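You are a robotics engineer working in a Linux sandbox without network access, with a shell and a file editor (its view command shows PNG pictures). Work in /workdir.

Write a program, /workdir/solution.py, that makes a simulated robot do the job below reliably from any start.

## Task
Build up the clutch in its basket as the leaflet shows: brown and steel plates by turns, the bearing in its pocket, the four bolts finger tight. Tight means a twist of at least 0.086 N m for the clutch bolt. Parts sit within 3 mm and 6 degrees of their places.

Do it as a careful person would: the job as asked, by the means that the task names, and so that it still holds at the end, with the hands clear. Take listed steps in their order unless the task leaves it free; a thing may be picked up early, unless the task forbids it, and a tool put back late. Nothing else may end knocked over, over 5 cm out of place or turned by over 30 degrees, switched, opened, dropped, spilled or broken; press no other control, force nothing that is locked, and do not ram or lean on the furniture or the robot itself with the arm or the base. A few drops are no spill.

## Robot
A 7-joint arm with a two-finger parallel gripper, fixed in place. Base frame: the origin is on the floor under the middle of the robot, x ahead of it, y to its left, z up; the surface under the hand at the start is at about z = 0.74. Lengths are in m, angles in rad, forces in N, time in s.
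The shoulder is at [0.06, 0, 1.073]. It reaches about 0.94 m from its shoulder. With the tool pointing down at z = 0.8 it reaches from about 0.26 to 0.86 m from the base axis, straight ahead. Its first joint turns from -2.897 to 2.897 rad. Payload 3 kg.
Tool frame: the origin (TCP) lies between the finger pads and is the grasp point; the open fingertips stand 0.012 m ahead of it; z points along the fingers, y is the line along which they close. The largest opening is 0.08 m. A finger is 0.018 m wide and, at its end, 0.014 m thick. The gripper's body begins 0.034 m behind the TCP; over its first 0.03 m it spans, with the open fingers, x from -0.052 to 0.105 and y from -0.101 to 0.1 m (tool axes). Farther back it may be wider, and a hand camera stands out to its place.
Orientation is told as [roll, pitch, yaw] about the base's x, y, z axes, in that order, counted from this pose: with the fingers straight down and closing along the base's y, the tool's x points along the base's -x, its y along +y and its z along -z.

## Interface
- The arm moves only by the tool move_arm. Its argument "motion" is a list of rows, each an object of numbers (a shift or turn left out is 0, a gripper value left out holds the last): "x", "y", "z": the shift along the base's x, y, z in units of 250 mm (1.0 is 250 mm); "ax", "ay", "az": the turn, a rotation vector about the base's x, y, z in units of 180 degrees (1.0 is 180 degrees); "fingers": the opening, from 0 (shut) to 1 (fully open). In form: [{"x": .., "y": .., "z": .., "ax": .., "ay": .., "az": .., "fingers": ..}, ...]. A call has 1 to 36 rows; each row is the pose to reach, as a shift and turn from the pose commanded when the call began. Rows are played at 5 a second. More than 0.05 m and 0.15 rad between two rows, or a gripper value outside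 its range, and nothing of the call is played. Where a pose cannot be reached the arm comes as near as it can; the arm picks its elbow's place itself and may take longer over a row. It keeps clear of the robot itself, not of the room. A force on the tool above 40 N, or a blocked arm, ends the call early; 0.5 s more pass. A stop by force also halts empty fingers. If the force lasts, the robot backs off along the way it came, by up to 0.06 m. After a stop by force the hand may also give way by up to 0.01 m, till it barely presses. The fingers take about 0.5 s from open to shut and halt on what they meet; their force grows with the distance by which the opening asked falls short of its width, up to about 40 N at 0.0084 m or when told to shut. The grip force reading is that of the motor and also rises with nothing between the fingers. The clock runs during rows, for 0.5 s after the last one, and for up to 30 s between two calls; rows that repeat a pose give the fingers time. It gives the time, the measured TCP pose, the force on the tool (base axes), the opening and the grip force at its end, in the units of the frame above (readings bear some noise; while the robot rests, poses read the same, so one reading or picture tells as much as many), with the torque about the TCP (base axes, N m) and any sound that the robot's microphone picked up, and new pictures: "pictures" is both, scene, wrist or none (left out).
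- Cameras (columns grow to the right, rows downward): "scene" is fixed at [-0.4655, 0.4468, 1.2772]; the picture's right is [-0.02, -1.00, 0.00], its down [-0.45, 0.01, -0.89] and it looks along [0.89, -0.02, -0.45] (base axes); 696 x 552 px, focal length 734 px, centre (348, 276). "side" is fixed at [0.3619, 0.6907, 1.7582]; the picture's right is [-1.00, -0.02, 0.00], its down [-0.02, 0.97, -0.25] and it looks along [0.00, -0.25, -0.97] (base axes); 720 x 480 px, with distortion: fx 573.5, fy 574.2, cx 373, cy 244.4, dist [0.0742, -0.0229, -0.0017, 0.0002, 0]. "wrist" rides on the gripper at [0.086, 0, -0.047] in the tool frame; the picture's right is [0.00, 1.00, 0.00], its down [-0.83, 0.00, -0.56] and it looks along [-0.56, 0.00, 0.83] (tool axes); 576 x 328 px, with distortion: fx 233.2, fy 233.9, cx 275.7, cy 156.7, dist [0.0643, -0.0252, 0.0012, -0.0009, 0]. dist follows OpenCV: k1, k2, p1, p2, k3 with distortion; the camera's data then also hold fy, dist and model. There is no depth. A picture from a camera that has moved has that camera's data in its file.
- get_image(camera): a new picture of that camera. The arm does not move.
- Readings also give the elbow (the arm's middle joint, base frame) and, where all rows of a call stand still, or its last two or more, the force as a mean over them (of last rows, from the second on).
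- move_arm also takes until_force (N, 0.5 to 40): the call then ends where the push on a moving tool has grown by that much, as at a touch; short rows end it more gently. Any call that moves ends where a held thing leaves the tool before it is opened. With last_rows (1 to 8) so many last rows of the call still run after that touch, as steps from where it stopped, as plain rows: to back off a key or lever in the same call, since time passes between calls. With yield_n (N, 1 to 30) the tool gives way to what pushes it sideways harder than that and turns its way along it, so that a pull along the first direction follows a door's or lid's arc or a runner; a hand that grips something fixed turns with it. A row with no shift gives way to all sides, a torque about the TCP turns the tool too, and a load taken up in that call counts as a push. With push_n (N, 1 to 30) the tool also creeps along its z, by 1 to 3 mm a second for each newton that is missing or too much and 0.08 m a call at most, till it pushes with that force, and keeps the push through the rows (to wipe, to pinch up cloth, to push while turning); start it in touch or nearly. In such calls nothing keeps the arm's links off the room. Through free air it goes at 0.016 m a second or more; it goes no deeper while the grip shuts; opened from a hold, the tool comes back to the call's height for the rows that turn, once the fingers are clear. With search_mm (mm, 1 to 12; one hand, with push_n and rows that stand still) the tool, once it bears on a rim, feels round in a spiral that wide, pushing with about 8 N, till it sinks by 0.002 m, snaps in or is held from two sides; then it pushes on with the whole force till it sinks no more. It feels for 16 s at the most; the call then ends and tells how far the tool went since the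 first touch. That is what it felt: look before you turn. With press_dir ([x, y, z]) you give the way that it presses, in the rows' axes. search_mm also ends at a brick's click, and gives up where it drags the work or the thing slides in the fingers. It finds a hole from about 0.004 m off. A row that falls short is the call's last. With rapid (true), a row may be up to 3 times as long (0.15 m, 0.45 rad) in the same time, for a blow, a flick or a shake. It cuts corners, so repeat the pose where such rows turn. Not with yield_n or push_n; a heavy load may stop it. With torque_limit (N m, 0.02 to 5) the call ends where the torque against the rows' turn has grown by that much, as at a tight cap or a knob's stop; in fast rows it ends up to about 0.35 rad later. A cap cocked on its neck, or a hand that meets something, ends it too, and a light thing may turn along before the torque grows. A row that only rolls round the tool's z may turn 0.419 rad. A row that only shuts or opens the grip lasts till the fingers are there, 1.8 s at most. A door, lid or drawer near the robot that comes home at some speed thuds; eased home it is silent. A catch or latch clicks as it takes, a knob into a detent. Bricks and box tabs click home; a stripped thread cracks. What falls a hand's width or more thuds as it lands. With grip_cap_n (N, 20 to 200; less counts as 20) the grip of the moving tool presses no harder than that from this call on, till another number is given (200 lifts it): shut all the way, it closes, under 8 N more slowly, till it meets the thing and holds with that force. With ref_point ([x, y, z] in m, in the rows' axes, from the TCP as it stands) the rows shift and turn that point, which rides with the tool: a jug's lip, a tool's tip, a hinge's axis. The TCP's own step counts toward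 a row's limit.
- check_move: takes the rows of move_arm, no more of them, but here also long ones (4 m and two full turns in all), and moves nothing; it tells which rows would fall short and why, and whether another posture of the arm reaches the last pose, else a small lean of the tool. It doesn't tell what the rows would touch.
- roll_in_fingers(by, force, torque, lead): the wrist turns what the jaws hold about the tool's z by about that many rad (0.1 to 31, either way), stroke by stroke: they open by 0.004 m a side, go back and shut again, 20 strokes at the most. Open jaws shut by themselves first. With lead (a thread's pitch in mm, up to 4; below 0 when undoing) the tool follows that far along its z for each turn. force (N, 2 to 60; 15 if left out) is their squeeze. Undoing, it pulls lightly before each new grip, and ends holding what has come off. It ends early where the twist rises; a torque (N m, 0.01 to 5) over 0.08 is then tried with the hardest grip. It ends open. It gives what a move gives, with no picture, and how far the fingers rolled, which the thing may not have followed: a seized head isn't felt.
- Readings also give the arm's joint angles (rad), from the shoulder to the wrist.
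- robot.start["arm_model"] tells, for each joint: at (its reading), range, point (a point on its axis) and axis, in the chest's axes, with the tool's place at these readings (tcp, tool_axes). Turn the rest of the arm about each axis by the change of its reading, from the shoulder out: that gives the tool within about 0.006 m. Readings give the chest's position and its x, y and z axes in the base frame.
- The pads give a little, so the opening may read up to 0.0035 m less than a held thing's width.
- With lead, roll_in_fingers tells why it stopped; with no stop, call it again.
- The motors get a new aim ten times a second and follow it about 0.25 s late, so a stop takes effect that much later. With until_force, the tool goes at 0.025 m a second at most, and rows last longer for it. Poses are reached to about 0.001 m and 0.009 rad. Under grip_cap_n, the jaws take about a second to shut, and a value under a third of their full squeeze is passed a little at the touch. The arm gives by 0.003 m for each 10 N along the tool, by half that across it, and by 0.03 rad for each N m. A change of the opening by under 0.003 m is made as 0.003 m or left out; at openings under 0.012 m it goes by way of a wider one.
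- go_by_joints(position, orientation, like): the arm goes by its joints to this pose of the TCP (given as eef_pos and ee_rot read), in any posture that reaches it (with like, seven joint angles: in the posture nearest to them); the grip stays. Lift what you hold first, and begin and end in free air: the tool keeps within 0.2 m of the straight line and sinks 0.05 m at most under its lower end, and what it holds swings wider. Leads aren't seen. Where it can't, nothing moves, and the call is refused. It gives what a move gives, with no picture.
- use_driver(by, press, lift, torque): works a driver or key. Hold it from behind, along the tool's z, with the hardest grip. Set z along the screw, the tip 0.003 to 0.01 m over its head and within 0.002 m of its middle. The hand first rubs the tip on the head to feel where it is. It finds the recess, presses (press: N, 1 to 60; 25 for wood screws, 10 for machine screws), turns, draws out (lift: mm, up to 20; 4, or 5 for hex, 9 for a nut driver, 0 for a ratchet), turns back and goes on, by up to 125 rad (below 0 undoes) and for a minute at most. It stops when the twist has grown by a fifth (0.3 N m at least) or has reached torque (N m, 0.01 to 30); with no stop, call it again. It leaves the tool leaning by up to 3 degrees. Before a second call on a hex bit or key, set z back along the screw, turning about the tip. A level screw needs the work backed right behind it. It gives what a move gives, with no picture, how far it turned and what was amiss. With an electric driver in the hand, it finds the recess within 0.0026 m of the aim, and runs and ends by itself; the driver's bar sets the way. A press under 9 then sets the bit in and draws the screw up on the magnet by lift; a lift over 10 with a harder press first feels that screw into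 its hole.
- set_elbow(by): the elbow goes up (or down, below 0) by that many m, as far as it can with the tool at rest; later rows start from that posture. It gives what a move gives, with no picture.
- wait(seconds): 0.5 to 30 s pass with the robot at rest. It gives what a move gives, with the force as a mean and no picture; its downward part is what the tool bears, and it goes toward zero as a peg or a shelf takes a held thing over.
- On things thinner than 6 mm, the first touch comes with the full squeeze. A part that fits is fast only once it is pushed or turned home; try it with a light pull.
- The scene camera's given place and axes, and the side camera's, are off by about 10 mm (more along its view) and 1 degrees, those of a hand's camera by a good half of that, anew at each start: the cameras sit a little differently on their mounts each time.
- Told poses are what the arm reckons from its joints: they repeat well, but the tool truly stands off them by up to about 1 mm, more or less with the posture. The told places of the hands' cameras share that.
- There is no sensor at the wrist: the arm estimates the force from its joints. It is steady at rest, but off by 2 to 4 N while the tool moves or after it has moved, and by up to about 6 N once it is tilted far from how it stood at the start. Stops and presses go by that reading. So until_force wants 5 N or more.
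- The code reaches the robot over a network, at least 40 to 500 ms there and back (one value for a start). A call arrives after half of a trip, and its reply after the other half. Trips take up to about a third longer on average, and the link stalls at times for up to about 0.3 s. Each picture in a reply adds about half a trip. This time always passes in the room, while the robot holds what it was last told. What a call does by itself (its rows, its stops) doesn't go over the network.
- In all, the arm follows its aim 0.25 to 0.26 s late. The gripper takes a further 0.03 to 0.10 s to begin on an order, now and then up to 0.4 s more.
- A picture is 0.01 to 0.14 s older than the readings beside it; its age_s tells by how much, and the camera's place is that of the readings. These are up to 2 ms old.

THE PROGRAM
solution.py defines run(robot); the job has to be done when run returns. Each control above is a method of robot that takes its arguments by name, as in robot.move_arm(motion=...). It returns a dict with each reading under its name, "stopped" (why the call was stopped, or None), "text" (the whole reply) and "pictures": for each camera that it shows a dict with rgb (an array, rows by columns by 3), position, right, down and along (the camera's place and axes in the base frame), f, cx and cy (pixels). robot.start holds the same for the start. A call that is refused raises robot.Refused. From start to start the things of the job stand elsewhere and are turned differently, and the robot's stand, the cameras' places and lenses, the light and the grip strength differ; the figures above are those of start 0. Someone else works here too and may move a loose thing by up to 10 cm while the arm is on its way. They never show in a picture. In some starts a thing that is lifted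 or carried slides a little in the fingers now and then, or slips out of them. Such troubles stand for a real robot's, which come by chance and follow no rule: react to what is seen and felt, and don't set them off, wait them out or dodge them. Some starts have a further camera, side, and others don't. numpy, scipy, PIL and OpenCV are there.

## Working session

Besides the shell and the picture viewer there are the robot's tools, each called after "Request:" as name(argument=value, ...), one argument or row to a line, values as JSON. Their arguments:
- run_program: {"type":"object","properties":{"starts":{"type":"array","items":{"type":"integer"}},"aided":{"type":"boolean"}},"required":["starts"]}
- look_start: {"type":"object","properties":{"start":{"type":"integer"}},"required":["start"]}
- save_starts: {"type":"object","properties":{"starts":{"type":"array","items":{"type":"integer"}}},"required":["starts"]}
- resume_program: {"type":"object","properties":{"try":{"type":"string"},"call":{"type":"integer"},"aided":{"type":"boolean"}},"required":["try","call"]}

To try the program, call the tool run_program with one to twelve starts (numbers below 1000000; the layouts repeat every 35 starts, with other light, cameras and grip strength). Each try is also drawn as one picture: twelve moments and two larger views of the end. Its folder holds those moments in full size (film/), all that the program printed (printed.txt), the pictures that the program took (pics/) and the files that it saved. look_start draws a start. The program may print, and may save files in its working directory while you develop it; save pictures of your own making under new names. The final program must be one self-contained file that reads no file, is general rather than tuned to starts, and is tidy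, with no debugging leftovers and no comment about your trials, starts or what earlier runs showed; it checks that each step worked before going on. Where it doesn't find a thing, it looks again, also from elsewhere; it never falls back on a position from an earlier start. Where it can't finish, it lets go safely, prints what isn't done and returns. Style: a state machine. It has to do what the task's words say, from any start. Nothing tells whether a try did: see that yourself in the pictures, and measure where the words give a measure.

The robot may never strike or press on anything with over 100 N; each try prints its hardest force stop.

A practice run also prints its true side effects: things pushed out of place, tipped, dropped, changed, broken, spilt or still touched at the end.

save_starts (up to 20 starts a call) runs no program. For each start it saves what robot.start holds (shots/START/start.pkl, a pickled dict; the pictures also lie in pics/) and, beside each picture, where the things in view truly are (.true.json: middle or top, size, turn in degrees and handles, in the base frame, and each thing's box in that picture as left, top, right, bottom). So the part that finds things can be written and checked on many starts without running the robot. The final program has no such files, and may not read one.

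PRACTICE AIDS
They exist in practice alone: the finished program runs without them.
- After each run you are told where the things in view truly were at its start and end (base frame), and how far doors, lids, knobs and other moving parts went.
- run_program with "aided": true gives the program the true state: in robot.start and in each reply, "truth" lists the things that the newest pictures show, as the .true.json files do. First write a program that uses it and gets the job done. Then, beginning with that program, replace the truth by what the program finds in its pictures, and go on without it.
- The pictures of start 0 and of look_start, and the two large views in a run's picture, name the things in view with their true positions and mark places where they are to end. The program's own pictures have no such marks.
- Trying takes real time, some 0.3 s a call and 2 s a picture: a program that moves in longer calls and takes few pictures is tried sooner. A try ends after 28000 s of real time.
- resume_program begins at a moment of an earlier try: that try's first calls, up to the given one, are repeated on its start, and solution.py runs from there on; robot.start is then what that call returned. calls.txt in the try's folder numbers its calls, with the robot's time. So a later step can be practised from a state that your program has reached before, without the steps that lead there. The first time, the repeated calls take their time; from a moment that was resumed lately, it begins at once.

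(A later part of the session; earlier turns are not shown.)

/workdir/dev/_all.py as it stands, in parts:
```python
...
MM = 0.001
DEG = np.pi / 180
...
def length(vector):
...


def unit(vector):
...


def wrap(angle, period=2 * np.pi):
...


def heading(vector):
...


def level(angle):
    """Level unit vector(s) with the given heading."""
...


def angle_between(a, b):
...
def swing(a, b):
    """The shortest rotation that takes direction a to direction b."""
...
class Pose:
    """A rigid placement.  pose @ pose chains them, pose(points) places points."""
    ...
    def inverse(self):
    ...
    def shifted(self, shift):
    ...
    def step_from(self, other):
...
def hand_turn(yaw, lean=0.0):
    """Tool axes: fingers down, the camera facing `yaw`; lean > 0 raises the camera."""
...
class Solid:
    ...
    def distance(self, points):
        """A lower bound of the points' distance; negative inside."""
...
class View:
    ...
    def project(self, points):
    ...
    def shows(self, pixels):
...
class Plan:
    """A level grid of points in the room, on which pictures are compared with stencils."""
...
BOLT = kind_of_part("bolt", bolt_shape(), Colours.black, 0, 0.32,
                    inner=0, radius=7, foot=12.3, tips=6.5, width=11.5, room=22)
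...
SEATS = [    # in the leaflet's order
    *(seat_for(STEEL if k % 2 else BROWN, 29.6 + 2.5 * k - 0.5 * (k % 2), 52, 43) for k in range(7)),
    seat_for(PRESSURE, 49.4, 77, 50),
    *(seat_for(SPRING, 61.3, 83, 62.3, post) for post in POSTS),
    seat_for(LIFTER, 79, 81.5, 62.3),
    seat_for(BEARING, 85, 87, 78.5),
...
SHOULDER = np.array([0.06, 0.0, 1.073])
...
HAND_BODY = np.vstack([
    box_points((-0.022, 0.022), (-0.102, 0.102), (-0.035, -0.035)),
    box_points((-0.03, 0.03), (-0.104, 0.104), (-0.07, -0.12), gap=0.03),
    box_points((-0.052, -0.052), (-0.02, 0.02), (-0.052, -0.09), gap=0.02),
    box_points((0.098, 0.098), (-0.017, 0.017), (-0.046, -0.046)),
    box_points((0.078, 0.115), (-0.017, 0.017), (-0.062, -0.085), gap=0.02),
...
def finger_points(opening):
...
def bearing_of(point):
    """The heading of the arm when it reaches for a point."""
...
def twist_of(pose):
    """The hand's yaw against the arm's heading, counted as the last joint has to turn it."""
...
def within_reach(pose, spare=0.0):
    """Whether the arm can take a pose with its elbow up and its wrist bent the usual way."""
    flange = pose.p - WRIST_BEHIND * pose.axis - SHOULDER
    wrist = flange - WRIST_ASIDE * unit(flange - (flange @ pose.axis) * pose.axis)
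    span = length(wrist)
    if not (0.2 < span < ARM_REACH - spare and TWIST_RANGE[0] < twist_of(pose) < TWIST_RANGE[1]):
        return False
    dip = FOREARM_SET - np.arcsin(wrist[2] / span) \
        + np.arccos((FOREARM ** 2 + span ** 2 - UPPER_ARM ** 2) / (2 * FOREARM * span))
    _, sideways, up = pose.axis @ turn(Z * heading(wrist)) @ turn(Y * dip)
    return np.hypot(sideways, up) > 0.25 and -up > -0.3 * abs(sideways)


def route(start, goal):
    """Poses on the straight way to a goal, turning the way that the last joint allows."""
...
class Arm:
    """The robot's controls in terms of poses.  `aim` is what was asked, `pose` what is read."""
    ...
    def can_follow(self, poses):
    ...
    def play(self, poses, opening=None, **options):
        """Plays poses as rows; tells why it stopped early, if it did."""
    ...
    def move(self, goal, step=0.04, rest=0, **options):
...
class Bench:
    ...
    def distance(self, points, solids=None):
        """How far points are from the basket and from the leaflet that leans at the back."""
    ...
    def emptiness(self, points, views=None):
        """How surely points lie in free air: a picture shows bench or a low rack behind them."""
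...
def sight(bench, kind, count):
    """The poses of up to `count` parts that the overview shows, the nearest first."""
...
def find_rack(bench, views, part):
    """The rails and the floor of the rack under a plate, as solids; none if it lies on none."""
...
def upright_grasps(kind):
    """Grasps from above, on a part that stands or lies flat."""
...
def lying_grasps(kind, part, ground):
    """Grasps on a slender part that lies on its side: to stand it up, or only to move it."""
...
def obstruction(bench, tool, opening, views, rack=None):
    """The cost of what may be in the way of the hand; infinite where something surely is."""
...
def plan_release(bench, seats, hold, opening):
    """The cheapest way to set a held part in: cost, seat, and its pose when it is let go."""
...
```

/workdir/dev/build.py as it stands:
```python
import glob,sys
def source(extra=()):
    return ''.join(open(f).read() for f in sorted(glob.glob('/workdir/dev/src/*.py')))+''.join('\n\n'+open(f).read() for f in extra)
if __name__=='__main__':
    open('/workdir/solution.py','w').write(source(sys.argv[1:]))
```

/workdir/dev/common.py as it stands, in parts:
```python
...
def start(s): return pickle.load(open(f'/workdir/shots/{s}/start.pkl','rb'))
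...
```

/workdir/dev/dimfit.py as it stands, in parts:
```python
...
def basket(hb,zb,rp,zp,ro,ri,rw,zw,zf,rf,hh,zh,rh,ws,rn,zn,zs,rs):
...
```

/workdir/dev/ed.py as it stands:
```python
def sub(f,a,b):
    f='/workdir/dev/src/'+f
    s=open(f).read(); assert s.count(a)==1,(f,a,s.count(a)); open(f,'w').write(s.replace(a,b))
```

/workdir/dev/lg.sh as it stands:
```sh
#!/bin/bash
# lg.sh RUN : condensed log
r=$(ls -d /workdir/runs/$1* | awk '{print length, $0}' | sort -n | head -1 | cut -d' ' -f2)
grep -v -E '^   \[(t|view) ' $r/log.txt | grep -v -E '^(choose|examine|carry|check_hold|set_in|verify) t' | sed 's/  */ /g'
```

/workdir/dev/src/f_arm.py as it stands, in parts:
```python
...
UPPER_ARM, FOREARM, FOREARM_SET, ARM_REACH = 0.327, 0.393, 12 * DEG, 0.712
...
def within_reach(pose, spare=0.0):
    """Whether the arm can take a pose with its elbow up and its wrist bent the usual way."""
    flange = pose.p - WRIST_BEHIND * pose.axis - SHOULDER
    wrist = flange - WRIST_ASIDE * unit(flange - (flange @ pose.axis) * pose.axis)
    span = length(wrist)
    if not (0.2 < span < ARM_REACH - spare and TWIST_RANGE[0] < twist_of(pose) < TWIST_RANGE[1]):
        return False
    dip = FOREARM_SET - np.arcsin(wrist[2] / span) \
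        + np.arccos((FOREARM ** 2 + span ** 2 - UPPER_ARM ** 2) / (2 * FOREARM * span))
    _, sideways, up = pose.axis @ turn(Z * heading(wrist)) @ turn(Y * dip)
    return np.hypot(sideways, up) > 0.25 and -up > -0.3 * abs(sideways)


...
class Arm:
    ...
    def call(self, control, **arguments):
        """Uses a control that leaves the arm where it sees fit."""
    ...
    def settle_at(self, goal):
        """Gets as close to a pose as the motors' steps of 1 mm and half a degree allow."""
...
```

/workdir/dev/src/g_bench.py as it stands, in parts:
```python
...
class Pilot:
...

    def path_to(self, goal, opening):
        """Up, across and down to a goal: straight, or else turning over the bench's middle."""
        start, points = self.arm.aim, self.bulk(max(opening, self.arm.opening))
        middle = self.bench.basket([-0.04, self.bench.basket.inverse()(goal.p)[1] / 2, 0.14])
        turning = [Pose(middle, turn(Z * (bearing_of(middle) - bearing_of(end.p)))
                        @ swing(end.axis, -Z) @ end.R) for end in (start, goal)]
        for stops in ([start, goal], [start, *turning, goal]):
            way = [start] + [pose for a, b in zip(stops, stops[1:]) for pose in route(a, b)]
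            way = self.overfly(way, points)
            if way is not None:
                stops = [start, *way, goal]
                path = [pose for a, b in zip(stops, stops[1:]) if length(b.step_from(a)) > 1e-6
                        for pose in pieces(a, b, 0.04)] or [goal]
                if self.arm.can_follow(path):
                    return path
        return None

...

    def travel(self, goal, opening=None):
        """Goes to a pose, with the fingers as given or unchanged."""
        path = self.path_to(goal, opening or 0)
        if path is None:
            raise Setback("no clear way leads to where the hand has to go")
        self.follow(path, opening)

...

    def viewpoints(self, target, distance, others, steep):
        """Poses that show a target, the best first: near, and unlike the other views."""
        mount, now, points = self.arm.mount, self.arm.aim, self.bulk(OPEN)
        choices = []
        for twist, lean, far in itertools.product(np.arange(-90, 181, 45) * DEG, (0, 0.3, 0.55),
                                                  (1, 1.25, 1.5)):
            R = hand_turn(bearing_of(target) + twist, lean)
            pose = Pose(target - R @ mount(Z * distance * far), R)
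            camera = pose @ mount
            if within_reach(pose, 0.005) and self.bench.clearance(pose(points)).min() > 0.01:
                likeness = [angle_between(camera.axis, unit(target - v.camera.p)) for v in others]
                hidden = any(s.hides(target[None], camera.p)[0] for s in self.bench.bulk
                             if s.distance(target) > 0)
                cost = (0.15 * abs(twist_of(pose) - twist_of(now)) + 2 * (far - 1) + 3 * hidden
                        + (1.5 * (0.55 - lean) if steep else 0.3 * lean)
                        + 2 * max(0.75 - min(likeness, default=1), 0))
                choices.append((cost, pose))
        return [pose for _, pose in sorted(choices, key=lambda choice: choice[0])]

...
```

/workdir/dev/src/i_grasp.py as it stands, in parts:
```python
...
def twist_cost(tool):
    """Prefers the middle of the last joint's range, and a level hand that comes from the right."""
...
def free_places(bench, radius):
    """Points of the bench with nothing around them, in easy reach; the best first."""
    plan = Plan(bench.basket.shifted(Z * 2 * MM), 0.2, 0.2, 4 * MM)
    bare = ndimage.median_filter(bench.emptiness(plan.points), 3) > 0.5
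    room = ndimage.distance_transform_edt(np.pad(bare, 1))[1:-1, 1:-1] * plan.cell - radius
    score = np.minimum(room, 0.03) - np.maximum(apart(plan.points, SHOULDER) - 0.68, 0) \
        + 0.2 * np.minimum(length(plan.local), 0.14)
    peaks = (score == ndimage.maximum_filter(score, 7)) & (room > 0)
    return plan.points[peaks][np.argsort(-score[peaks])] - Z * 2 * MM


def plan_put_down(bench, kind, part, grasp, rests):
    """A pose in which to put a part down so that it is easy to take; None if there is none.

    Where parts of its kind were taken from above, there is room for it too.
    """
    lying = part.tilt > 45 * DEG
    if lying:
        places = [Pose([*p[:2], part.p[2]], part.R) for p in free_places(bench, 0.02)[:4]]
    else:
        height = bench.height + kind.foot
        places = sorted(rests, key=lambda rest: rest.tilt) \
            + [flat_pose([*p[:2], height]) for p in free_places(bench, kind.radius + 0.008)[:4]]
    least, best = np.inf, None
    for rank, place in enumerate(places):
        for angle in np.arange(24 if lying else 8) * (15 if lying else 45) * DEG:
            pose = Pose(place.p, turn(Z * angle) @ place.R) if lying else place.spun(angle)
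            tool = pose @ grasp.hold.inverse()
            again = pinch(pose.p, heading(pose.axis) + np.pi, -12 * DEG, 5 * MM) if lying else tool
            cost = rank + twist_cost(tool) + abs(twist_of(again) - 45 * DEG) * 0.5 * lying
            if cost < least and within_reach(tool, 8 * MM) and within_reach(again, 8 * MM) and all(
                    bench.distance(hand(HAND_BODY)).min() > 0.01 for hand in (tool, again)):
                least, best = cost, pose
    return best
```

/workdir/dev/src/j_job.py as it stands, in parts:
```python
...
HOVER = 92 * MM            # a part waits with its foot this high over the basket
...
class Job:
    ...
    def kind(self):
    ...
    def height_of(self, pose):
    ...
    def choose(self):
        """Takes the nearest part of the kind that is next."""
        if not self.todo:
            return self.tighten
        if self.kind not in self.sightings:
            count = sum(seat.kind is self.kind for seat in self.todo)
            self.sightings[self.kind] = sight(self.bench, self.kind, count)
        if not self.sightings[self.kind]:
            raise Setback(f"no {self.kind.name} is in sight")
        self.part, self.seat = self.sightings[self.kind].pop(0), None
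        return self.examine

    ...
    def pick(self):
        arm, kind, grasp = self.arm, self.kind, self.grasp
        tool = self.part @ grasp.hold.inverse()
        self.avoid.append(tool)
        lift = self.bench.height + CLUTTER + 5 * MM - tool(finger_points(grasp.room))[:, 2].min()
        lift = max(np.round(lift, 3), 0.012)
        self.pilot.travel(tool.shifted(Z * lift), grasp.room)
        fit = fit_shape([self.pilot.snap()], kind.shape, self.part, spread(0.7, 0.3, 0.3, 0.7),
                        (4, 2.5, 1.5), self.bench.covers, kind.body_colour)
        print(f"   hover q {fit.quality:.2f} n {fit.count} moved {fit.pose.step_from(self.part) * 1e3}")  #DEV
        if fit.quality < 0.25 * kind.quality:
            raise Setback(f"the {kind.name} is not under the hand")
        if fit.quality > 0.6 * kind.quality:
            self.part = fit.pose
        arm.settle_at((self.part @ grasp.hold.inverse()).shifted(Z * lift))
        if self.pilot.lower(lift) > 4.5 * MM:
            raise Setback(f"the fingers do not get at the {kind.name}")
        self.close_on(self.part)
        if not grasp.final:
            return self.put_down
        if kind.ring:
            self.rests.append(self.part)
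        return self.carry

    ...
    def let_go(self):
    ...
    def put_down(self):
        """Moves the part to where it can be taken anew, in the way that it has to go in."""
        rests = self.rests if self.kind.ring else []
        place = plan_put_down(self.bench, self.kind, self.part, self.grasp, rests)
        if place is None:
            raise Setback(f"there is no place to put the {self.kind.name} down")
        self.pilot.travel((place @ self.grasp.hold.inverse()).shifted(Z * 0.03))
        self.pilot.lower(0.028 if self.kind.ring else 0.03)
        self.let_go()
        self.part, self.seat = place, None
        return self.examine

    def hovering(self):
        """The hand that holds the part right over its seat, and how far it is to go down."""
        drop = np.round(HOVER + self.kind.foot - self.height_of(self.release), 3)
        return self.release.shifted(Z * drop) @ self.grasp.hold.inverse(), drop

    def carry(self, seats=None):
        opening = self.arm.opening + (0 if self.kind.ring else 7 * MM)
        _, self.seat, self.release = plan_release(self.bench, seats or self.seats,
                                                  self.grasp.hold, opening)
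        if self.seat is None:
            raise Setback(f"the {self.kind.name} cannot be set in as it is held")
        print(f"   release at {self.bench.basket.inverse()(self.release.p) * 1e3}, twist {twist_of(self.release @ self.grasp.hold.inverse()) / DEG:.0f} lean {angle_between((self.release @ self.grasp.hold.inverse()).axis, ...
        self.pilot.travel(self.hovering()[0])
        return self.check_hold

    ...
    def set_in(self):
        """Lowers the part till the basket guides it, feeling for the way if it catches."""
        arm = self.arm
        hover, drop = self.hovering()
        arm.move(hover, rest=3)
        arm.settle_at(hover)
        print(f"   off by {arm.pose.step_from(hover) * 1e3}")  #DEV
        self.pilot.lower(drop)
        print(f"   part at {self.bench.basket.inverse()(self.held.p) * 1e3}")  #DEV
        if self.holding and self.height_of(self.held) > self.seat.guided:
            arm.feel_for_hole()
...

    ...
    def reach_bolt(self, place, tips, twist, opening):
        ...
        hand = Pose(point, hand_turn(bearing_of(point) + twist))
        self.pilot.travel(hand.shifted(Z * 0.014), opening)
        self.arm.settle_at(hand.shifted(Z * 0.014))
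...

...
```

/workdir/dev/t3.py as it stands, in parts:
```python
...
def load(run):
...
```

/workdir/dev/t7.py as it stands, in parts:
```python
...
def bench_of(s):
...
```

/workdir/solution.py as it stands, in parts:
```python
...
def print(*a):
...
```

```bash
cd /workdir/dev; cat > t15.py <<'E'
from t7 import *
import _all,sys
s=int(sys.argv[1]); k=eval(sys.argv[2]); n=int(sys.argv[3])
bench=bench_of(s)
pr=print
_all.print=lambda a: pr(a) if 'rack' in a else None
p=sight(bench,k,4)[n]; pr(bench.basket.inverse()(p.p)*1e3,p.tilt/DEG,wrap(p.yaw-bench.basket.yaw)/DEG, heading(bench.basket.R.T@p.axis)/DEG)
V=sorted([v for v in bench.overview if v.shows(v.project(p.p[None]))[0]],key=lambda v:length(v.camera.p-p.p))[:3]
rack=find_rack(bench,V,p) if k.ring else None
seats=[x for x in SEATS if x.kind is k][:1]
if p.tilt<1:
  for g in upright_grasps(k):
    tool=p@g.hold.inverse()
    if g.final and within_reach(tool): pr('%.2f yaw %.0f'%(g.cost,wrap(heading(-tool.R[:,0])-bench.basket.yaw)/DEG),'ob',[round(obstruction(bench,tool,o,V,rack),2) for o in (g.room,k.width)],'rel %.2f'%plan_release(bench,seats,g.hold,k.width)[0])
else:
  R=[]
  for g in lying_grasps(k,p,bench.height):
    tool=p@g.hold.inverse()
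    if within_reach(tool):
        b,f=bench.distance(tool(HAND_BODY)).min()*1e3,bench.distance(tool(finger_points(g.room))).min()*1e3
        R.append((min(b-3,f),b,f,g.cost,g.room*1e3,wrap(heading(-tool.R[:,0])-bench.basket.yaw)/DEG,angle_between(tool.axis,-Z)/DEG))
  pr(np.array(sorted(R)[::-1][:6]))
E
python3 t15.py 3 BROWN 0; python3 t15.py 27 BOLT 0; python3 t15.py 18 BOLT 0;python3 t15.py 18 BOLT 1
```

```text
[-144.29   -5.52   13.57] 0.5287492824957294 -41.6782825626458 76.9514714705208
   rack 0.43 at [-146.41    0.85    0.  ] yaw 90
[-72.9  -24.19   7.41] 100.96662220664648 -76.69701975970663 103.30108591287102
[[ -2.28   3.76  -2.28   3.75  28.22 -31.7   10.  ]
 [ -2.28   3.76  -2.28   3.75  28.22 148.3   10.  ]
 [ -2.31   6.27  -2.31   2.93  28.22 148.3   20.  ]
 [ -2.31   6.27  -2.31   2.93  28.22 -31.7   20.  ]
 [ -3.37   3.17  -3.37   2.75  28.22 148.3   10.  ]
 [ -3.37   3.17  -3.37   2.75  28.22 -31.7   10.  ]]
[-65.77 -27.87   9.84] 110.18047989253556 -1.2716696271925911 173.13485662419967
[[ -4.     8.29  -4.     3.87  29.65  53.13  20.  ]
 [ -4.     5.71  -4.     3.05  29.65  53.13  20.  ]
 [ -5.23  10.23  -5.23   2.87  29.65  53.13  20.  ]
 [ -5.65  -2.65  -2.91   1.85  22.23 -21.87   0.  ]
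 [ -5.65  -2.65  -2.91   2.85  22.23 -21.87   0.  ]
 [ -5.66  -2.66  -2.92   2.85  22.23 158.13   0.  ]]
[ -17.46 -151.31    7.39] 101.03048947541258 -24.566610632961705 155.42748555628253
[[ 65.19  68.19  75.44   2.56  30.44  80.43  20.  ]
 [ 62.58  65.58  77.6    4.19  30.06 -84.57  38.  ]
 [ 62.58  65.58  73.48   3.87  30.44 -99.57  38.  ]
 [ 62.58  65.58  71.17   3.05  30.44 -99.57  38.  ]
 [ 62.5   65.5   77.17   3.87  30.06  95.43  20.  ]
 [ 62.5   65.5   74.18   3.05  30.06  95.43  20.  ]]
```

```bash
cd /workdir/dev; ./lg.sh 020 | grep -E "grasp|put_down" | cut -c1-120; diff <(sed -n '/^def within_reach/,/^def route/p' ../runs/020_start3/solution.py) <(sed -n '/^def within_reach/,/^def route/p' src/f_arm.py); python3 - <<'E'
import pickle,numpy as np,glob
d=pickle.load(open(glob.glob('/workdir/shots/3/start.pkl')[0],'rb'))
for j in d['arm_model']['joints'] if 'joints' in d['arm_model'] else d['arm_model'].items(): print(j)
L=pickle.load(open('/workdir/runs/020_start3/log.pkl','rb'))['views']
for v in L[13:30]: print(np.round(np.hypot(v['p'][0]-.06,v['p'][1]),3),np.round(v['p'][2],3),round(np.degrees(np.arccos(-v['R'][2,2]))),v['q'])
E
```

```text
 grasp cost 3.46 own 0.35 final False twist -17 lean 10 r 376 yaw 3 room 31 obstruction 0.00 tips 7.7
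put_down t 77
 grasp cost 1.34 own 0.67 final True twist 18 lean 8 r 570 yaw 45 room 31 obstruction 0.00 tips 2.0
 grasp cost 3.79 own 0.70 final False twist 100 lean 20 r 366 yaw 86 room 26 obstruction 0.00 tips 6.6
put_down t 150
 grasp cost 1.35 own 0.67 final True twist 108 lean 6 r 568 yaw 135 room 26 obstruction 0.00 tips 1.2
 grasp cost 0.50 own 0.00 final True twist 44 lean 0 r 500 yaw 90 room 31 obstruction 0.00 tips 7.4
 grasp cost 0.54 own 0.00 final True twist 99 lean 0 r 490 yaw 89 room 26 obstruction 0.00 tips 6.5
 grasp cost 0.37 own 0.00 final True twist 56 lean 0 r 606 yaw 92 room 31 obstruction 0.00 tips 7.5
 grasp cost 2.47 own 0.67 final True twist 87 lean 11 r 639 yaw 78 room 26 obstruction 0.60 tips 1.4
 grasp cost 0.23 own 0.00 final True twist 60 lean 0 r 712 yaw 90 room 31 obstruction 0.00 tips 7.7
 grasp cost 0.13 own 0.00 final True twist 2 lean 0 r 664 yaw 13 room 34 obstruction 9.15 tips 10.8
 grasp cost 0.04 own 0.00 final True twist 67 lean 0 r 602 yaw 90 room 25 obstruction 0.00 tips 15.0
 grasp cost 0.00 own 0.00 final True twist 45 lean 0 r 653 yaw 45 room 25 obstruction 0.00 tips 15.0
 grasp cost 0.01 own 0.00 final True twist 40 lean 0 r 690 yaw 60 room 25 obstruction 0.00 tips 14.9
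 grasp cost 0.09 own 0.00 final True twist -5 lean 0 r 757 yaw 15 room 25 obstruction 0.00 tips 14.6
('at', [1.03882, -0.05637, 0.00367, 2.14431, 0.00017, 1.05383, 1.04179])
('range', [[-2.86234, 2.86234], [-1.72788, 1.72788], [-2.86234, 2.86234], [0.10472, 3.03687], [-2.86234, 2.86234], [-0.57596, 3.12414], [-3.64774, 2.07694]])
('point', [[0.06, 0.0, 0.0], [0.06, 0.0, 0.0], [0.051, -0.0153, 0.3155], [0.0925, 0.0558, 0.3201], [0.2813, 0.3793, 0.202], [0.2813, 0.3793, 0.202], [0.3257, 0.4553, 0.095]])
('axis', [[0.0, 0.0, 1.0], [-0.8618, 0.5073, 0.0], [-0.0286, -0.0485, 0.9984], [-0.8636, 0.5041, -0.0002], [0.4383, 0.7506, -0.4945], [-0.8636, 0.5042, -0.0001], [0.0, -0.0003, -1.0]])
('slides', [False, False, False, False, False, False, False])
('tcp', [0.3257, 0.4552, -0.005])
('tool_axes', [[-1.0, -0.0006, 0.0], [-0.0006, 1.0, -0.0003], [0.0, -0.0003, -1.0]])
0.374 0.822 32 [0.937, 0.182, 0.456, 2.627, -0.967, 0.77, -0.469]
0.372 0.826 0 [0.602, 0.082, 0.52, 2.806, -0.154, 0.265, -1.442]
0.375 0.784 10 [0.846, 0.255, 0.25, 2.67, -0.056, 0.391, 0.304]
0.615 0.812 32 [1.096, 0.901, 0.251, 1.361, -0.182, 1.457, 0.108]
0.577 0.816 0 [1.0, 0.513, 0.267, 2.108, -0.25, 0.546, 0.173]
0.57 0.788 8 [0.824, 0.588, 0.396, 2.164, -0.225, 0.382, -0.213]
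0.513 0.841 0 [0.483, 0.358, 0.536, 2.346, -0.37, 0.506, -1.031]
0.513 0.818 31 [0.873, 0.468, 0.401, 2.189, -0.963, 0.922, -0.614]
0.366 0.82 31 [0.571, 0.154, 0.23, 2.656, -0.93, 0.728, -0.482]
0.37 0.825 0 [0.312, 0.073, 0.229, 2.815, -0.068, 0.253, -0.717]
0.365 0.786 20 [0.466, 0.229, 0.061, 2.695, -1.183, 0.393, -0.609]
0.6 0.81 32 [1.14, 0.806, 0.351, 1.578, -0.576, 1.333, -0.321]
0.573 0.816 0 [0.78, 0.555, 0.487, 2.112, -0.468, 0.572, -0.459]
0.567 0.786 7 [0.517, 0.709, 0.682, 2.117, -0.648, 0.524, -1.503]
0.513 0.841 0 [0.377, 0.386, 0.634, 2.335, -0.452, 0.534, -0.988]
0.513 0.82 31 [0.784, 0.48, 0.494, 2.19, -1.002, 0.948, -0.599]
0.5 0.821 31 [1.115, 0.515, 0.7, 2.222, -1.094, 1.023, -0.539]
```

```bash
cd /workdir/dev; python3 - <<'E'
from ed import sub
sub('f_arm.py','return np.hypot(sideways, up) > 0.25 and','return np.hypot(sideways, up) > (0.25 if spare else 0.07) and')
E
cat > t16.py <<'E'
from t7 import *
import _all,sys
_all.print=lambda a:None
bench=bench_of(27); p=sight(bench,BOLT,4)[0]
for g in lying_grasps(BOLT,p,bench.height):
    tool=p@g.hold.inverse(); yaw=wrap(heading(-tool.R[:,0])-bench.basket.yaw)/DEG
    if abs(yaw+1.7)<1 and g.cost<1.6:
        F=bench.basket.inverse()(tool(finger_points(g.room)))*1e3
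        print(round(g.cost,2),(bench.basket.R.T@tool.axis).round(2),within_reach(tool),(bench.distance(tool(HAND_BODY)).min()*1e3).round(1),(bench.distance(tool(finger_points(g.room))).min()*1e3).round(1),F[F[:,2]<9].max(0).round(1))
E
python3 t16.py; python3 sheet.py 020_start3 16,17,23,24 0.75
```

```text
0.98 [ 0. -0. -1.] True -12.8 2.3 [-64.3   5.5   8.1]
1.38 [ 0. -0. -1.] True -16.4 -1.7 [-60.3   5.4   8.1]
1.38 [ 0. -0. -1.] True -9.1 6.3 [-68.3   5.6   8.1]
1.16 [-0.17  0.01 -0.98] True -21.7 1.9 [-63.9   5.2   8. ]
1.56 [-0.17  0.01 -0.98] True -25.0 -0.9 [-59.9   5.1   8. ]
1.56 [-0.17  0.01 -0.98] True -18.0 5.9 [-67.9   5.3   8. ]
1.16 [ 0.17 -0.01 -0.98] True -2.1 1.9 [-63.9   5.5   8. ]
1.56 [ 0.17 -0.01 -0.98] True -6.1 -2.1 [-59.9   5.4   8. ]
1.56 [ 0.17 -0.01 -0.98] True 1.9 5.9 [-67.9   5.6   8. ]
1.33 [-0.34  0.01 -0.94] True -26.7 -1.4 [-65.1   5.2   7.7]
1.33 [ 0.34 -0.01 -0.94] False 9.1 0.3 [-62.3   5.5   7.7]
1.51 [-0.5   0.01 -0.87] True -28.4 -5.3 [-67.1   5.1   7.5]
```

View /workdir/dev/v/a.png

```text
The path /workdir/dev/v/a.png does not exist. Please provide a valid path.
```

```bash
cd /workdir/dev; cat common.py | head -20; cat > x10.py <<'E'
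def run(robot):
    arm = Arm(robot)
    b = bearing_of(arm.pose.p) - 0.45
    np.set_printoptions(suppress=True, precision=2, linewidth=200)
    home = Pose([*(SHOULDER + 0.5 * level(b))[:2], 0.9], hand_turn(b + 0.5))
    arm.play(route(arm.aim, home) + [home] * 2, 0.02)
    for r, lean, side, twist in [(0.37, 0, 0, 0), (0.33, 0, 0, 90), (0.29, 0, 0, 45), (0.37, 10, 0, 0), (0.37, 20, 0, 0), (0.45, 20, 0, 0), (0.45, 30, 0, 180), (0.45, 20, 8, 0), (0.45, 20, -15, 0), (0.57, 20, 0, 0), (0.57, 30, 5, 0), (0.57, 38, -10, 0), (0.37, 8, 8, 90)]:
        axis = unit(-Z + np.tan(lean * DEG) * level(b) + np.tan(side * DEG) * level(b + np.pi / 2))
        goal = Pose([*(SHOULDER + r * level(b))[:2], 0.83], swing(-Z, axis) @ hand_turn(b + twist * DEG))
        low = goal.shifted(-Z * 0.025)
        path = route(arm.aim, goal)
        ok = arm.can_follow(path + [low])
        if not ok:
            print(r, lean, side, twist, 'refused'); continue
        s = arm.play(path + [goal] * 3); e1 = arm.pose.step_from(goal) * 1e3; arm.aim = arm.pose; f0 = arm.force
        s2 = arm.move(arm.aim.shifted(-Z * 0.025), 3 * MM, rest=2, until_force=8)
        print(r, lean, side, twist, within_reach(low), s, s2 and 'STOP', e1.round(0), (arm.pose.step_from(low) * 1e3).round(0), f0, arm.force, np.array(arm.reply['joint angles']))
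        arm.play(route(arm.aim, home) + [home] * 2); arm.aim = arm.pose
E
python3 build.py x10.py
```

```text
import pickle, json, glob, os, numpy as np, cv2
def start(s): return pickle.load(open(f'/workdir/shots/{s}/start.pkl','rb'))
def truth(s):
    out=[]
    for f in glob.glob(f'/workdir/shots/{s}/pics/*.true.json'):
        for t in json.load(open(f))['things']:
            if not any(o['name']==t['name'] and o['centre']==t['centre'] for o in out): out.append(t)
    return out
def save(n,im): cv2.imwrite('/workdir/v/'+n+'.png', im[...,::-1] if im.ndim==3 else im)
def up(im,k): return cv2.resize(im,None,fx=k,fy=k,interpolation=cv2.INTER_CUBIC)
def grid(ims,n):
    h=max(i.shape[0] for i in ims); w=max(i.shape[1] for i in ims)
    out=np.zeros((h*((len(ims)+n-1)//n),w*n,3),np.uint8)
    for k,i in enumerate(ims):
        if i.ndim==2: i=np.dstack([i]*3)
        out[k//n*h:k//n*h+i.shape[0],k%n*w:k%n*w+i.shape[1]]=i
    return out
```

Request:
run_program(
  starts=[3],
  aided=true,
)

```text
start 3: the program ran to its end; ended at 117 s after 53 calls; force stops 0; side effects: none; picture: runs/025_start3/film.png
truly, at the start (base frame, m): friction plate middle [0.216, 0.34, 0.752], turned -42.0 degrees; steel plate middle [0.374, 0.188, 0.751], turned -49.0 degrees; friction plate middle [0.054, 0.5, 0.752], turned -45.0 degrees; steel plate middle [0.466, 0.275, 0.751], turned -46.0 degrees; friction plate middle [0.156, 0.601, 0.752], turned -45.0 degrees; steel plate middle [0.573, 0.379, 0.75], turned -57.0 degrees; friction plate middle [0.243, 0.688, 0.752], turned -45.0 degrees; pressure plate middle [0.432, 0.551, 0.749], turned -122.0 degrees; clutch spring middle [0.382, 0.685, 0.752], turned -71.0 degrees; clutch spring middle [0.29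, 0.556, 0.752], turned -142.0 degrees; clutch spring middle [0.352, 0.625, 0.752], turned 41.0 degrees; clutch spring middle [0.52, 0.464, 0.752], turned -7.0 degrees; lifter plate middle [0.185, 0.469, 0.743], turned -45.0 degrees; release bearing middle [0.292, 0.26, 0.745], turned -86.0 degrees; clutch bolt middle [0.326, 0.355, 0.748], turned -10.0 degrees; clutch bolt middle [0.374, 0.375, 0.748], turned -9.0 degrees
truly, at the end (base frame, m): friction plate middle [0.216, 0.34, 0.752], turned -42.0 degrees; steel plate middle [0.374, 0.188, 0.751], turned -49.0 degrees; friction plate middle [0.054, 0.5, 0.752], turned -45.0 degrees; steel plate middle [0.466, 0.275, 0.751], turned -46.0 degrees; friction plate middle [0.156, 0.601, 0.752], turned -45.0 degrees; steel plate middle [0.573, 0.379, 0.75], turned -57.0 degrees; friction plate middle [0.243, 0.688, 0.752], turned -45.0 degrees; pressure plate middle [0.432, 0.551, 0.749], turned -122.0 degrees; clutch spring middle [0.382, 0.685, 0.752], turned -71.0 degrees; clutch spring middle [0.29, 0.556, 0.752], turned -142.0 degrees; clutch spring middle [0.352, 0.625, 0.752], turned 41.0 degrees; clutch spring middle [0.52, 0.464, 0.752], turned -7.0 degrees; lifter plate middle [0.185, 0.469, 0.743], turned -45.0 degrees; release bearing middle [0.292, 0.26, 0.745], turned -86.0 degrees; clutch bolt middle [0.326, 0.355, 0.748], turned -10.0 degrees; clutch bolt middle [0.374, 0.375, 0.748], turned -9.0 degrees
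0.37 0 0 0 True None None [ 0. -0.  0.  3.  1. -0.] [ 0.  0.  0.  3.  1. -0.] [ 2.2  1.  -1.2] [-0.2 -0.5  0.4] [ 0.78  0.15 -0.16  2.8   0.14  0.19 -0.1 ]
0.33 0 0 90 True None None [-0.  0. -0.  4.  0. -2.] [ 0. -0.  0.  4.  0. -2.] [ 0.8 -0.7 -0.7] [-1.3 -0.8  0.9] [ 0.68  0.08 -0.08  2.92  0.07  0.13 -1.62]
0.29 0 0 45 True None None [-0.  1. -1. -1. -5. -4.] [-0.  0.  5. -1. -5. -4.] [-1.8  1.2  0.4] [ 1.   0.4 -0.9] [ 2.01 -0.04 -1.53  3.04 -0.38  0.11 -0.52]
0.37 10 0 0 False None None [ 0. -1.  1.  3.  0.  0.] [ 0. -0.  1.  3.  0.  0.] [-0.3  0.6  0.6] [-0.4  0.6  0. ] [ 2.67 -0.32 -2.36  2.72 -1.45  0.16  1.1 ]
0.37 20 0 0 False None None [ 0. -0. -0. -4. -0. -1.] [ 0. -0. -0. -4. -0. -1.] [ 0.1  0.8 -0.2] [-1.2 -0.2 -0.3] [ 2.35 -0.51 -2.09  2.7  -2.07  0.33  1.58]
0.45 20 0 0 False None None [ 0. -0.  0.  2. -3.  3.] [ 0. -0. -0.  2. -3.  1.] [-1.5 -0.2 -0.4] [-0.3  0.5 -0.2] [ 2.5  -0.64 -2.16  2.51 -1.85  0.38  1.36]
0.45 30 0 180 False None None [-0. -0. -1.  4.  1. -1.] [-0.  0. -1.  4.  1. -1.] [-0.4  0.8  0.7] [-0.9 -1.8 -1.1] [ 2.33 -0.82 -2.04  2.54 -2.26  0.53 -1.55]
0.45 20 8 0 False None None [ 0.  0.  0.  1. -2.  1.] [ 0.  0.  0.  1. -2.  1.] [-0.3 -1.9 -0.8] [-1.   1.   1.7] [ 2.37 -0.78 -2.11  2.5  -1.81  0.36  1.21]
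0.45 20 -15 0 False None None [1. 1. 0. 0. 4. 1.] [-0.  0. -0.  0.  4.  1.] [-0.6 -0.2  0.7] [-1.1  0.1  0.5] [ 2.55 -0.62 -2.06  2.53 -1.83  0.69  1.42]
0.57 20 0 0 False None None [-1.  0. -0. -7. -2.  0.] [-1.  0. -0. -7. -2.  0.] [-0.9  0.3 -0.1] [-0.6  0.1  0.5] [ 2.62 -0.92 -2.13  2.18 -1.64  0.59  1.06]
0.57 30 5 0 False None None [ 0.  0. -0. -1. -3. -5.] [-0.  1.  0. -1. -3. -5.] [-0.2  0.8  1.3] [-0.3 -0.5  0. ] [ 2.58 -0.96 -2.15  2.19 -1.98  0.44  1.32]
0.57 38 -10 0 False None None [ 0.  0. -0.  1. -2. -1.] [ 0.  0.  0.  1. -2. -1.] [-1.  -0.1 -0.8] [-2.5 -0.1  0.4] [ 2.56 -0.99 -2.06  2.26 -2.29  0.75  1.54]
0.37 8 8 90 True None None [-0.  1.  0. -6. -0.  1.] [ 0.  0.  0. -6. -0.  1.] [-1.1 -0.7 -0.7] [-1.4  0.1  0.9] [ 2.03 -0.97 -1.89  2.71 -1.61  0.72 -0.64]
```

```bash
cd /workdir/dev; python3 - <<'E'
from ed import sub
sub('f_arm.py','''    """Whether the arm can take a pose with its elbow up and its wrist bent the usual way."""''','''    """Whether the arm can take a pose; with reach to spare, its wrist is also well bent."""''')
sub('f_arm.py','(0.2 < span < ARM_REACH','(0.22 + 3 * spare < span < ARM_REACH')
sub('f_arm.py','''    return np.hypot(sideways, up) > (0.25 if spare else 0.07) and -up > -0.3 * abs(sideways)''','''    if spare:
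        return np.hypot(sideways, up) > 0.25 and up < 0.3 * abs(sideways)
    return up < 0.3 * abs(sideways) + 0.25''')
sub('g_bench.py','''    def path_to(self, goal, opening):
        """Up, across and down to a goal: straight, or else turning over the bench's middle."""''','''    def path_to(self, goal, opening, drop=0.0):
        """Up, across and down to a goal: straight, or else turning over the bench's middle.

        From the goal, the arm has to be able to go further down by `drop`.
        """''')
sub('g_bench.py','if self.arm.can_follow(path):','if self.arm.can_follow(path + [goal.shifted(-Z * drop)]):')
sub('g_bench.py','''    def travel(self, goal, opening=None):
        """Goes to a pose, with the fingers as given or unchanged."""
        path = self.path_to(goal, opening or 0)
''','''    def approach(self, goal, drop, opening=None):
        """Goes to `drop` above a pose, with the fingers as given or unchanged."""
        path = self.path_to(goal.shifted(Z * drop), opening or 0, drop)
''')
sub('g_bench.py','''    def viewpoints(self''','''    def straighten(self):
        """Brings the arm back to its usual posture if its shoulder has wound itself round."""
        if abs(self.arm.reply["joint angles"][2]) > 1.4:
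            middle = bearing_of(self.bench.basket.p)
            high = Pose(SHOULDER + 0.42 * level(middle), hand_turn(middle))
            self.approach(high, 0.0)
            self.arm.call("go_by_joints", position=high.p.tolist(), orientation=[0.0, 0.0, middle],
                          like=[middle, *self.arm.robot.start["joint angles"][1:6], 0.0])

    def viewpoints(self''')
sub('j_job.py','self.pilot.travel(tool.shifted(Z * lift), grasp.room)','self.pilot.approach(tool, lift, grasp.room)')
sub('j_job.py','self.pilot.travel((place @ self.grasp.hold.inverse()).shifted(Z * 0.03))','self.pilot.approach(place @ self.grasp.hold.inverse(), 0.03)')
sub('j_job.py','''        """The hand that holds the part right over its seat, and how far it is to go down."""
        drop = np.round(HOVER + self.kind.foot - self.height_of(self.release), 3)
        return self.release.shifted(Z * drop) @ self.grasp.hold.inverse(), drop
''','''        """The hand that lets the part go in its seat, and how far above that it waits first."""
        drop = np.round(HOVER + self.kind.foot - self.height_of(self.release), 3)
        return self.release @ self.grasp.hold.inverse(), drop
''')
sub('j_job.py','self.pilot.travel(self.hovering()[0])','self.pilot.approach(*self.setting_in())')
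sub('j_job.py','def hovering(self)','def setting_in(self)')
sub('j_job.py','''        hover, drop = self.hovering()
        arm.move(hover, rest=3)
        arm.settle_at(hover)
        print(f"   off by {arm.pose.step_from(hover) * 1e3}")  #DEV
''','''        hand, drop = self.setting_in()
        arm.settle_at(hand.shifted(Z * drop))
        print(f"   off by {arm.pose.step_from(hand.shifted(Z * drop)) * 1e3}")  #DEV
''')
sub('j_job.py','self.pilot.travel(hand.shifted(Z * 0.014), opening)','self.pilot.approach(hand, 0.014, opening)')
sub('j_job.py','''        """Takes the nearest part of the kind that is next."""
''','''        """Takes the nearest part of the kind that is next."""
        self.pilot.straighten()
''')
sub('j_job.py','''        self.let_go()
        if not self.todo:
            return self.tighten
''','''        self.let_go()
        self.pilot.straighten()
        if not self.todo:
            return self.tighten
''')
E
(python3 t14.py 12 1 9 18 33 > /tmp/a.txt &  python3 t14.py 27 24 15 4 3 > /tmp/b.txt; wait); cat /tmp/a.txt /tmp/b.txt | sed 's/  */ /g; s/final //; s/room.*ob/ob/' | grep -v -E "bolt.* [34]\.[0-9]* own.*-> \["
```

```text
12
 brown [-162. 12.] t0 1.65 own 0.00 True twist 86 lean 0 r 533 yaw 86 ob 0.91 tips 7.3 0.8s
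 brown [120. 222.] t0 6.72 own 1.37 False twist 31 lean 20 r 842 yaw 45 ob 1.08 tips 9.9 -> [-143. 220.] 0.4s
 steel [ 170. -165.] t7 8.76 own 5.00 False twist 195 lean 35 r 873 yaw -175 ob 0.00 tips 2.0 -> [-143. 220.] 0.3s
 pressu [156. -36.] t0 2.79 own 1.55 True twist 185 lean 30 r 853 yaw -179 ob 8.64 tips 10.8 0.5s
 bolt [-239. 105.] t0 5.03 own 0.00 True twist 79 lean 0 r 466 yaw 90 ob 4.94 tips 22.0 0.9s
1
 brown [120. 222.] t0 8.01 own 1.57 False twist 159 lean 45 r 869 yaw 180 ob 3.24 tips 7.9 -> [-146. 222.] 0.4s
 steel [ 99. -231.] t0 4.45 own 1.20 False twist 119 lean 20 r 808 yaw 109 ob 0.00 tips 6.4 -> [-146. 222.] 0.4s
 pressu [166. 34.] t0 2.70 own 1.05 True twist 182 lean 30 r 869 yaw -170 ob 7.97 tips 10.4 0.3s
 spring [ 187. -101.] t0 3.44 own 1.57 True twist 196 lean 45 r 880 yaw -165 ob 1.04 tips 14.8 0.1s
 bolt [-29. -75.] t106 5.84 own 2.70 False twist 83 lean 10 r 666 yaw 84 ob 0.07 tips 1.5 -> [-72. 148.] 1.2s
9
 brown [-11. 154.] t6 3.31 own 2.70 True twist 18 lean 6 r 652 yaw 44 ob 0.00 tips 1.8 0.5s
 brown [184. 202.] t7 4.51 own 1.33 False twist 151 lean 32 r 849 yaw 174 ob 0.00 tips 2.8 -> [-149. 8.] 0.3s
 lifter [-176. 111.] t18 3.77 own 0.70 True twist -25 lean 3 r 484 yaw 6 ob 2.89 tips 9.6 0.1s
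18
 brown [-167. -30.] t9 1.87 own 0.67 True twist 82 lean 9 r 431 yaw 90 ob 0.00 tips 2.5 0.8s
 bolt [-66. -28.] t110 5.31 own 1.57 False twist -13 lean 20 r 518 yaw -7 ob 0.14 tips 1.5 -> [-32. 132.] 1.0s
33
 brown [-146. 209.] t0 2.24 own 0.00 True twist 44 lean 0 r 561 yaw 89 ob 1.44 tips 6.4 0.5s
 brown [140. 218.] t1 3.37 own 0.35 False twist 54 lean 11 r 794 yaw 84 ob 0.00 tips 6.7 -> [-22. 220.] 0.4s
 steel [ 145. -228.] t11 4.21 own 0.67 True twist 45 lean 11 r 694 yaw 41 ob 0.83 tips 1.8 0.6s
 bolt [ -98. -103.] t102 1.58 own 0.21 True twist 182 lean 12 r 464 yaw -167 ob 0.32 tips 1.0 0.5s
 bolt [ 71. -146.] t105 3.88 own 0.21 True twist 127 lean 12 r 624 yaw 130 ob 2.74 tips 0.9 0.5s
27
 brown [164. 196.] t7 5.95 own 2.25 False twist 162 lean 40 r 873 yaw -178 ob 0.00 tips 2.4 -> [-145. 221.] 0.3s
 steel [-161. -202.] t8 4.08 own 1.02 False twist 13 lean 3 r 489 yaw 5 ob 0.00 tips 4.8 -> [-145. 221.] 1.0s
 steel [ 151. -230.] t9 5.80 own 1.72 False twist 137 lean 24 r 803 yaw 132 ob 0.36 tips 2.8 -> [-145. 221.] 0.4s
 spring [177. 84.] t0 1.54 own 1.33 True twist 135 lean 38 r 850 yaw 150 ob 0.00 tips 15.0 0.2s
 bolt [-73. -24.] t101 5.63 own 1.73 False twist -13 lean 20 r 576 yaw -2 ob 0.30 tips 1.5 -> [-152. -112.] 1.1s
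 bolt [-13. -77.] t104 6.47 own 2.03 False twist 83 lean 10 r 634 yaw 88 ob 1.37 tips 1.5 -> [-152. -112.] 1.5s
 bolt [ 175. -128.] t101 1.53 own 0.21 True twist 43 lean 12 r 813 yaw 43 ob 0.00 tips 1.0 0.3s
24
 brown [120. 222.] t0 4.20 own 1.20 False twist 49 lean 20 r 808 yaw 67 ob 0.00 tips 8.4 -> [-146. 222.] 0.4s
 steel [-141. -265.] t11 4.66 own 1.55 False twist 108 lean 20 r 554 yaw 83 ob 0.00 tips 4.6 -> [-146. 222.] 1.1s
 spring [ 193. -115.] t0 1.99 own 0.70 True twist 21 lean 20 r 842 yaw 15 ob 0.74 tips 14.9 0.2s
 lifter [-113. 117.] t14 2.99 own 0.00 True twist -5 lean 14 r 556 yaw 11 ob 2.83 tips 6.4 0.1s
 bolt [-25. -66.] t111 6.26 own 2.69 False twist 90 lean 20 r 622 yaw 86 ob 0.49 tips 1.5 -> [-152. -96.] 1.5s
15
 brown [120. 221.] t1 4.20 own 1.20 False twist 46 lean 21 r 824 yaw 67 ob 0.00 tips 6.9 -> [-163. 222.] 0.3s
 steel [ 143. -221.] t10 6.85 own 1.37 False twist -33 lean 18 r 802 yaw -42 ob 0.40 tips 2.5 -> [ -25. -222.] 0.5s
 lifter [-126. 122.] t13 1.68 own 0.35 True twist -27 lean 22 r 562 yaw -7 ob 1.14 tips 1.3 0.1s
4
 steel [ 132. -194.] t7 3.35 own 2.70 True twist 10 lean 7 r 681 yaw 5 ob 0.09 tips 4.7 0.9s
 spring [-224. 75.] t0 5.97 own 0.00 True twist 132 lean 0 r 384 yaw 165 ob 5.32 tips 15.0 1.1s
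 lifter [-164. 114.] t0 2.40 own 0.35 True twist -40 lean 10 r 457 yaw -6 ob 1.85 tips 11.4 0.1s
 bolt [ -57. -148.] t101 1.57 own 0.21 True twist 64 lean 12 r 484 yaw 61 ob 0.00 tips 1.0 0.6s
 bolt [-47. -77.] t108 4.52 own 1.47 False twist 69 lean 10 r 500 yaw 75 ob 0.00 tips 1.5 -> NONE 0.6s
3
 steel [ 135. -230.] t11 1.98 own 0.67 True twist 87 lean 11 r 639 yaw 78 ob 0.67 tips 1.6 0.8s
 bolt [ 35. -139.] t101 5.28 own 2.21 False twist 84 lean 0 r 530 yaw 82 ob 0.00 tips 1.5 -> [ 12. 128.] 1.0s
```

View /workdir/v/a.png

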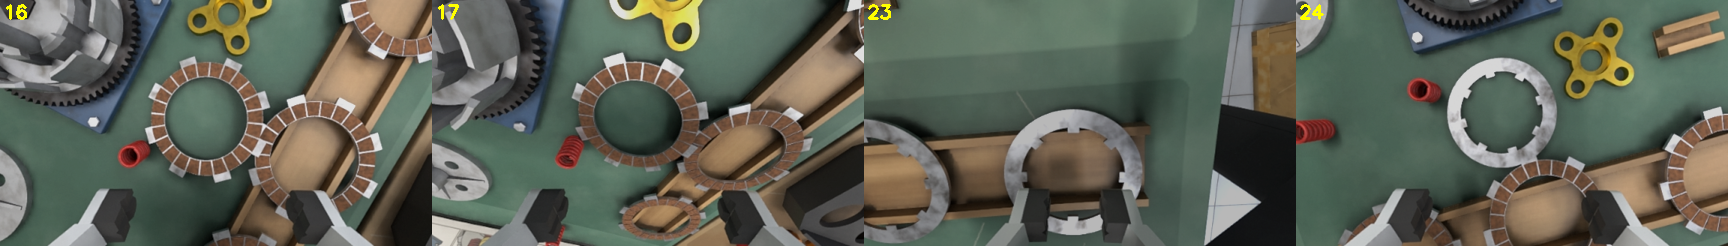

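```bash
cd /workdir/dev; python3 - <<'E'
from ed import sub
sub('i_grasp.py','''    plan = Plan(bench.basket.shifted(Z * 2 * MM), 0.2, 0.2, 4 * MM)
    bare = ndimage.median_filter(bench.emptiness(plan.points), 3) > 0.5
''','''    plan = Plan(bench.basket, 0.2, 0.2, 3 * MM)
    layers = [bench.emptiness(plan.points + Z * height * MM) for height in (2, 7, 12, 20)]
    bare = ndimage.median_filter(np.min(layers, axis=0), 3) > 0.5
''')
sub('i_grasp.py','''    return plan.points[peaks][np.argsort(-score[peaks])] - Z * 2 * MM''','''    return plan.points[peaks][np.argsort(-score[peaks])][:8]''')
sub('i_grasp.py','ndimage.maximum_filter(score, 7)','ndimage.maximum_filter(score, 9)')
sub('i_grasp.py','free_places(bench, 0.02)[:4]]','free_places(bench, 0.02)]')
sub('i_grasp.py','free_places(bench, kind.radius + 0.008)[:4]]','free_places(bench, kind.radius + 0.008)]')
sub('i_grasp.py','''            cost = rank + twist_cost(tool) + abs(twist_of(again) - 45 * DEG) * 0.5 * lying
            if cost < least and within_reach(tool, 8 * MM) and within_reach(again, 8 * MM) and all(
                    bench.distance(hand(HAND_BODY)).min() > 0.01 for hand in (tool, again)):
''','''            cost = 0.4 * rank + twist_cost(tool) + 3 * twist_cost(again)
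            if cost < least and all(within_reach(hand) and bench.distance(hand(HAND_BODY)).min() > 0.01
                                    for hand in (tool, again)):
''')
E
python3 t14.py 4 12 | grep -E -- "->" | sed 's/  */ /g; s/final //; s/room.*ob/ob/'; python3 build.py log.py
```

```text
 bolt [-47. -77.] t108 4.52 own 1.47 False twist 69 lean 10 r 500 yaw 75 ob 0.00 tips 1.5 -> [-81. 138.] 0.6s
 bolt [ 8. -145.] t120 3.76 own 0.67 False twist 92 lean 10 r 552 yaw 92 ob 0.00 tips 1.5 -> [-81. 138.] 0.5s
 bolt [ 66. -37.] t110 4.62 own 1.40 False twist 166 lean 10 r 631 yaw 174 ob 0.01 tips 1.5 -> [-81. 138.] 0.7s
 brown [120. 222.] t0 6.72 own 1.37 False twist 31 lean 20 r 842 yaw 45 ob 1.08 tips 9.9 -> [-143. 220.] 0.4s
 steel [ 170. -165.] t7 8.76 own 5.00 False twist 195 lean 35 r 873 yaw -175 ob 0.00 tips 2.0 -> [-143. 220.] 0.3s
 bolt [-111. -124.] t110 3.12 own 0.00 False twist 111 lean 0 r 602 yaw 98 ob 0.00 tips 1.5 -> [-72. 126.] 0.5s
 bolt [ 5. -146.] t101 4.08 own 0.98 False twist 103 lean 0 r 719 yaw 90 ob 0.00 tips 1.5 -> [-72. 129.] 0.5s
 bolt [ 66. -82.] t101 4.07 own 0.98 False twist 94 lean 0 r 767 yaw 86 ob 0.00 tips 1.5 -> [-72. 126.] 0.4s
```

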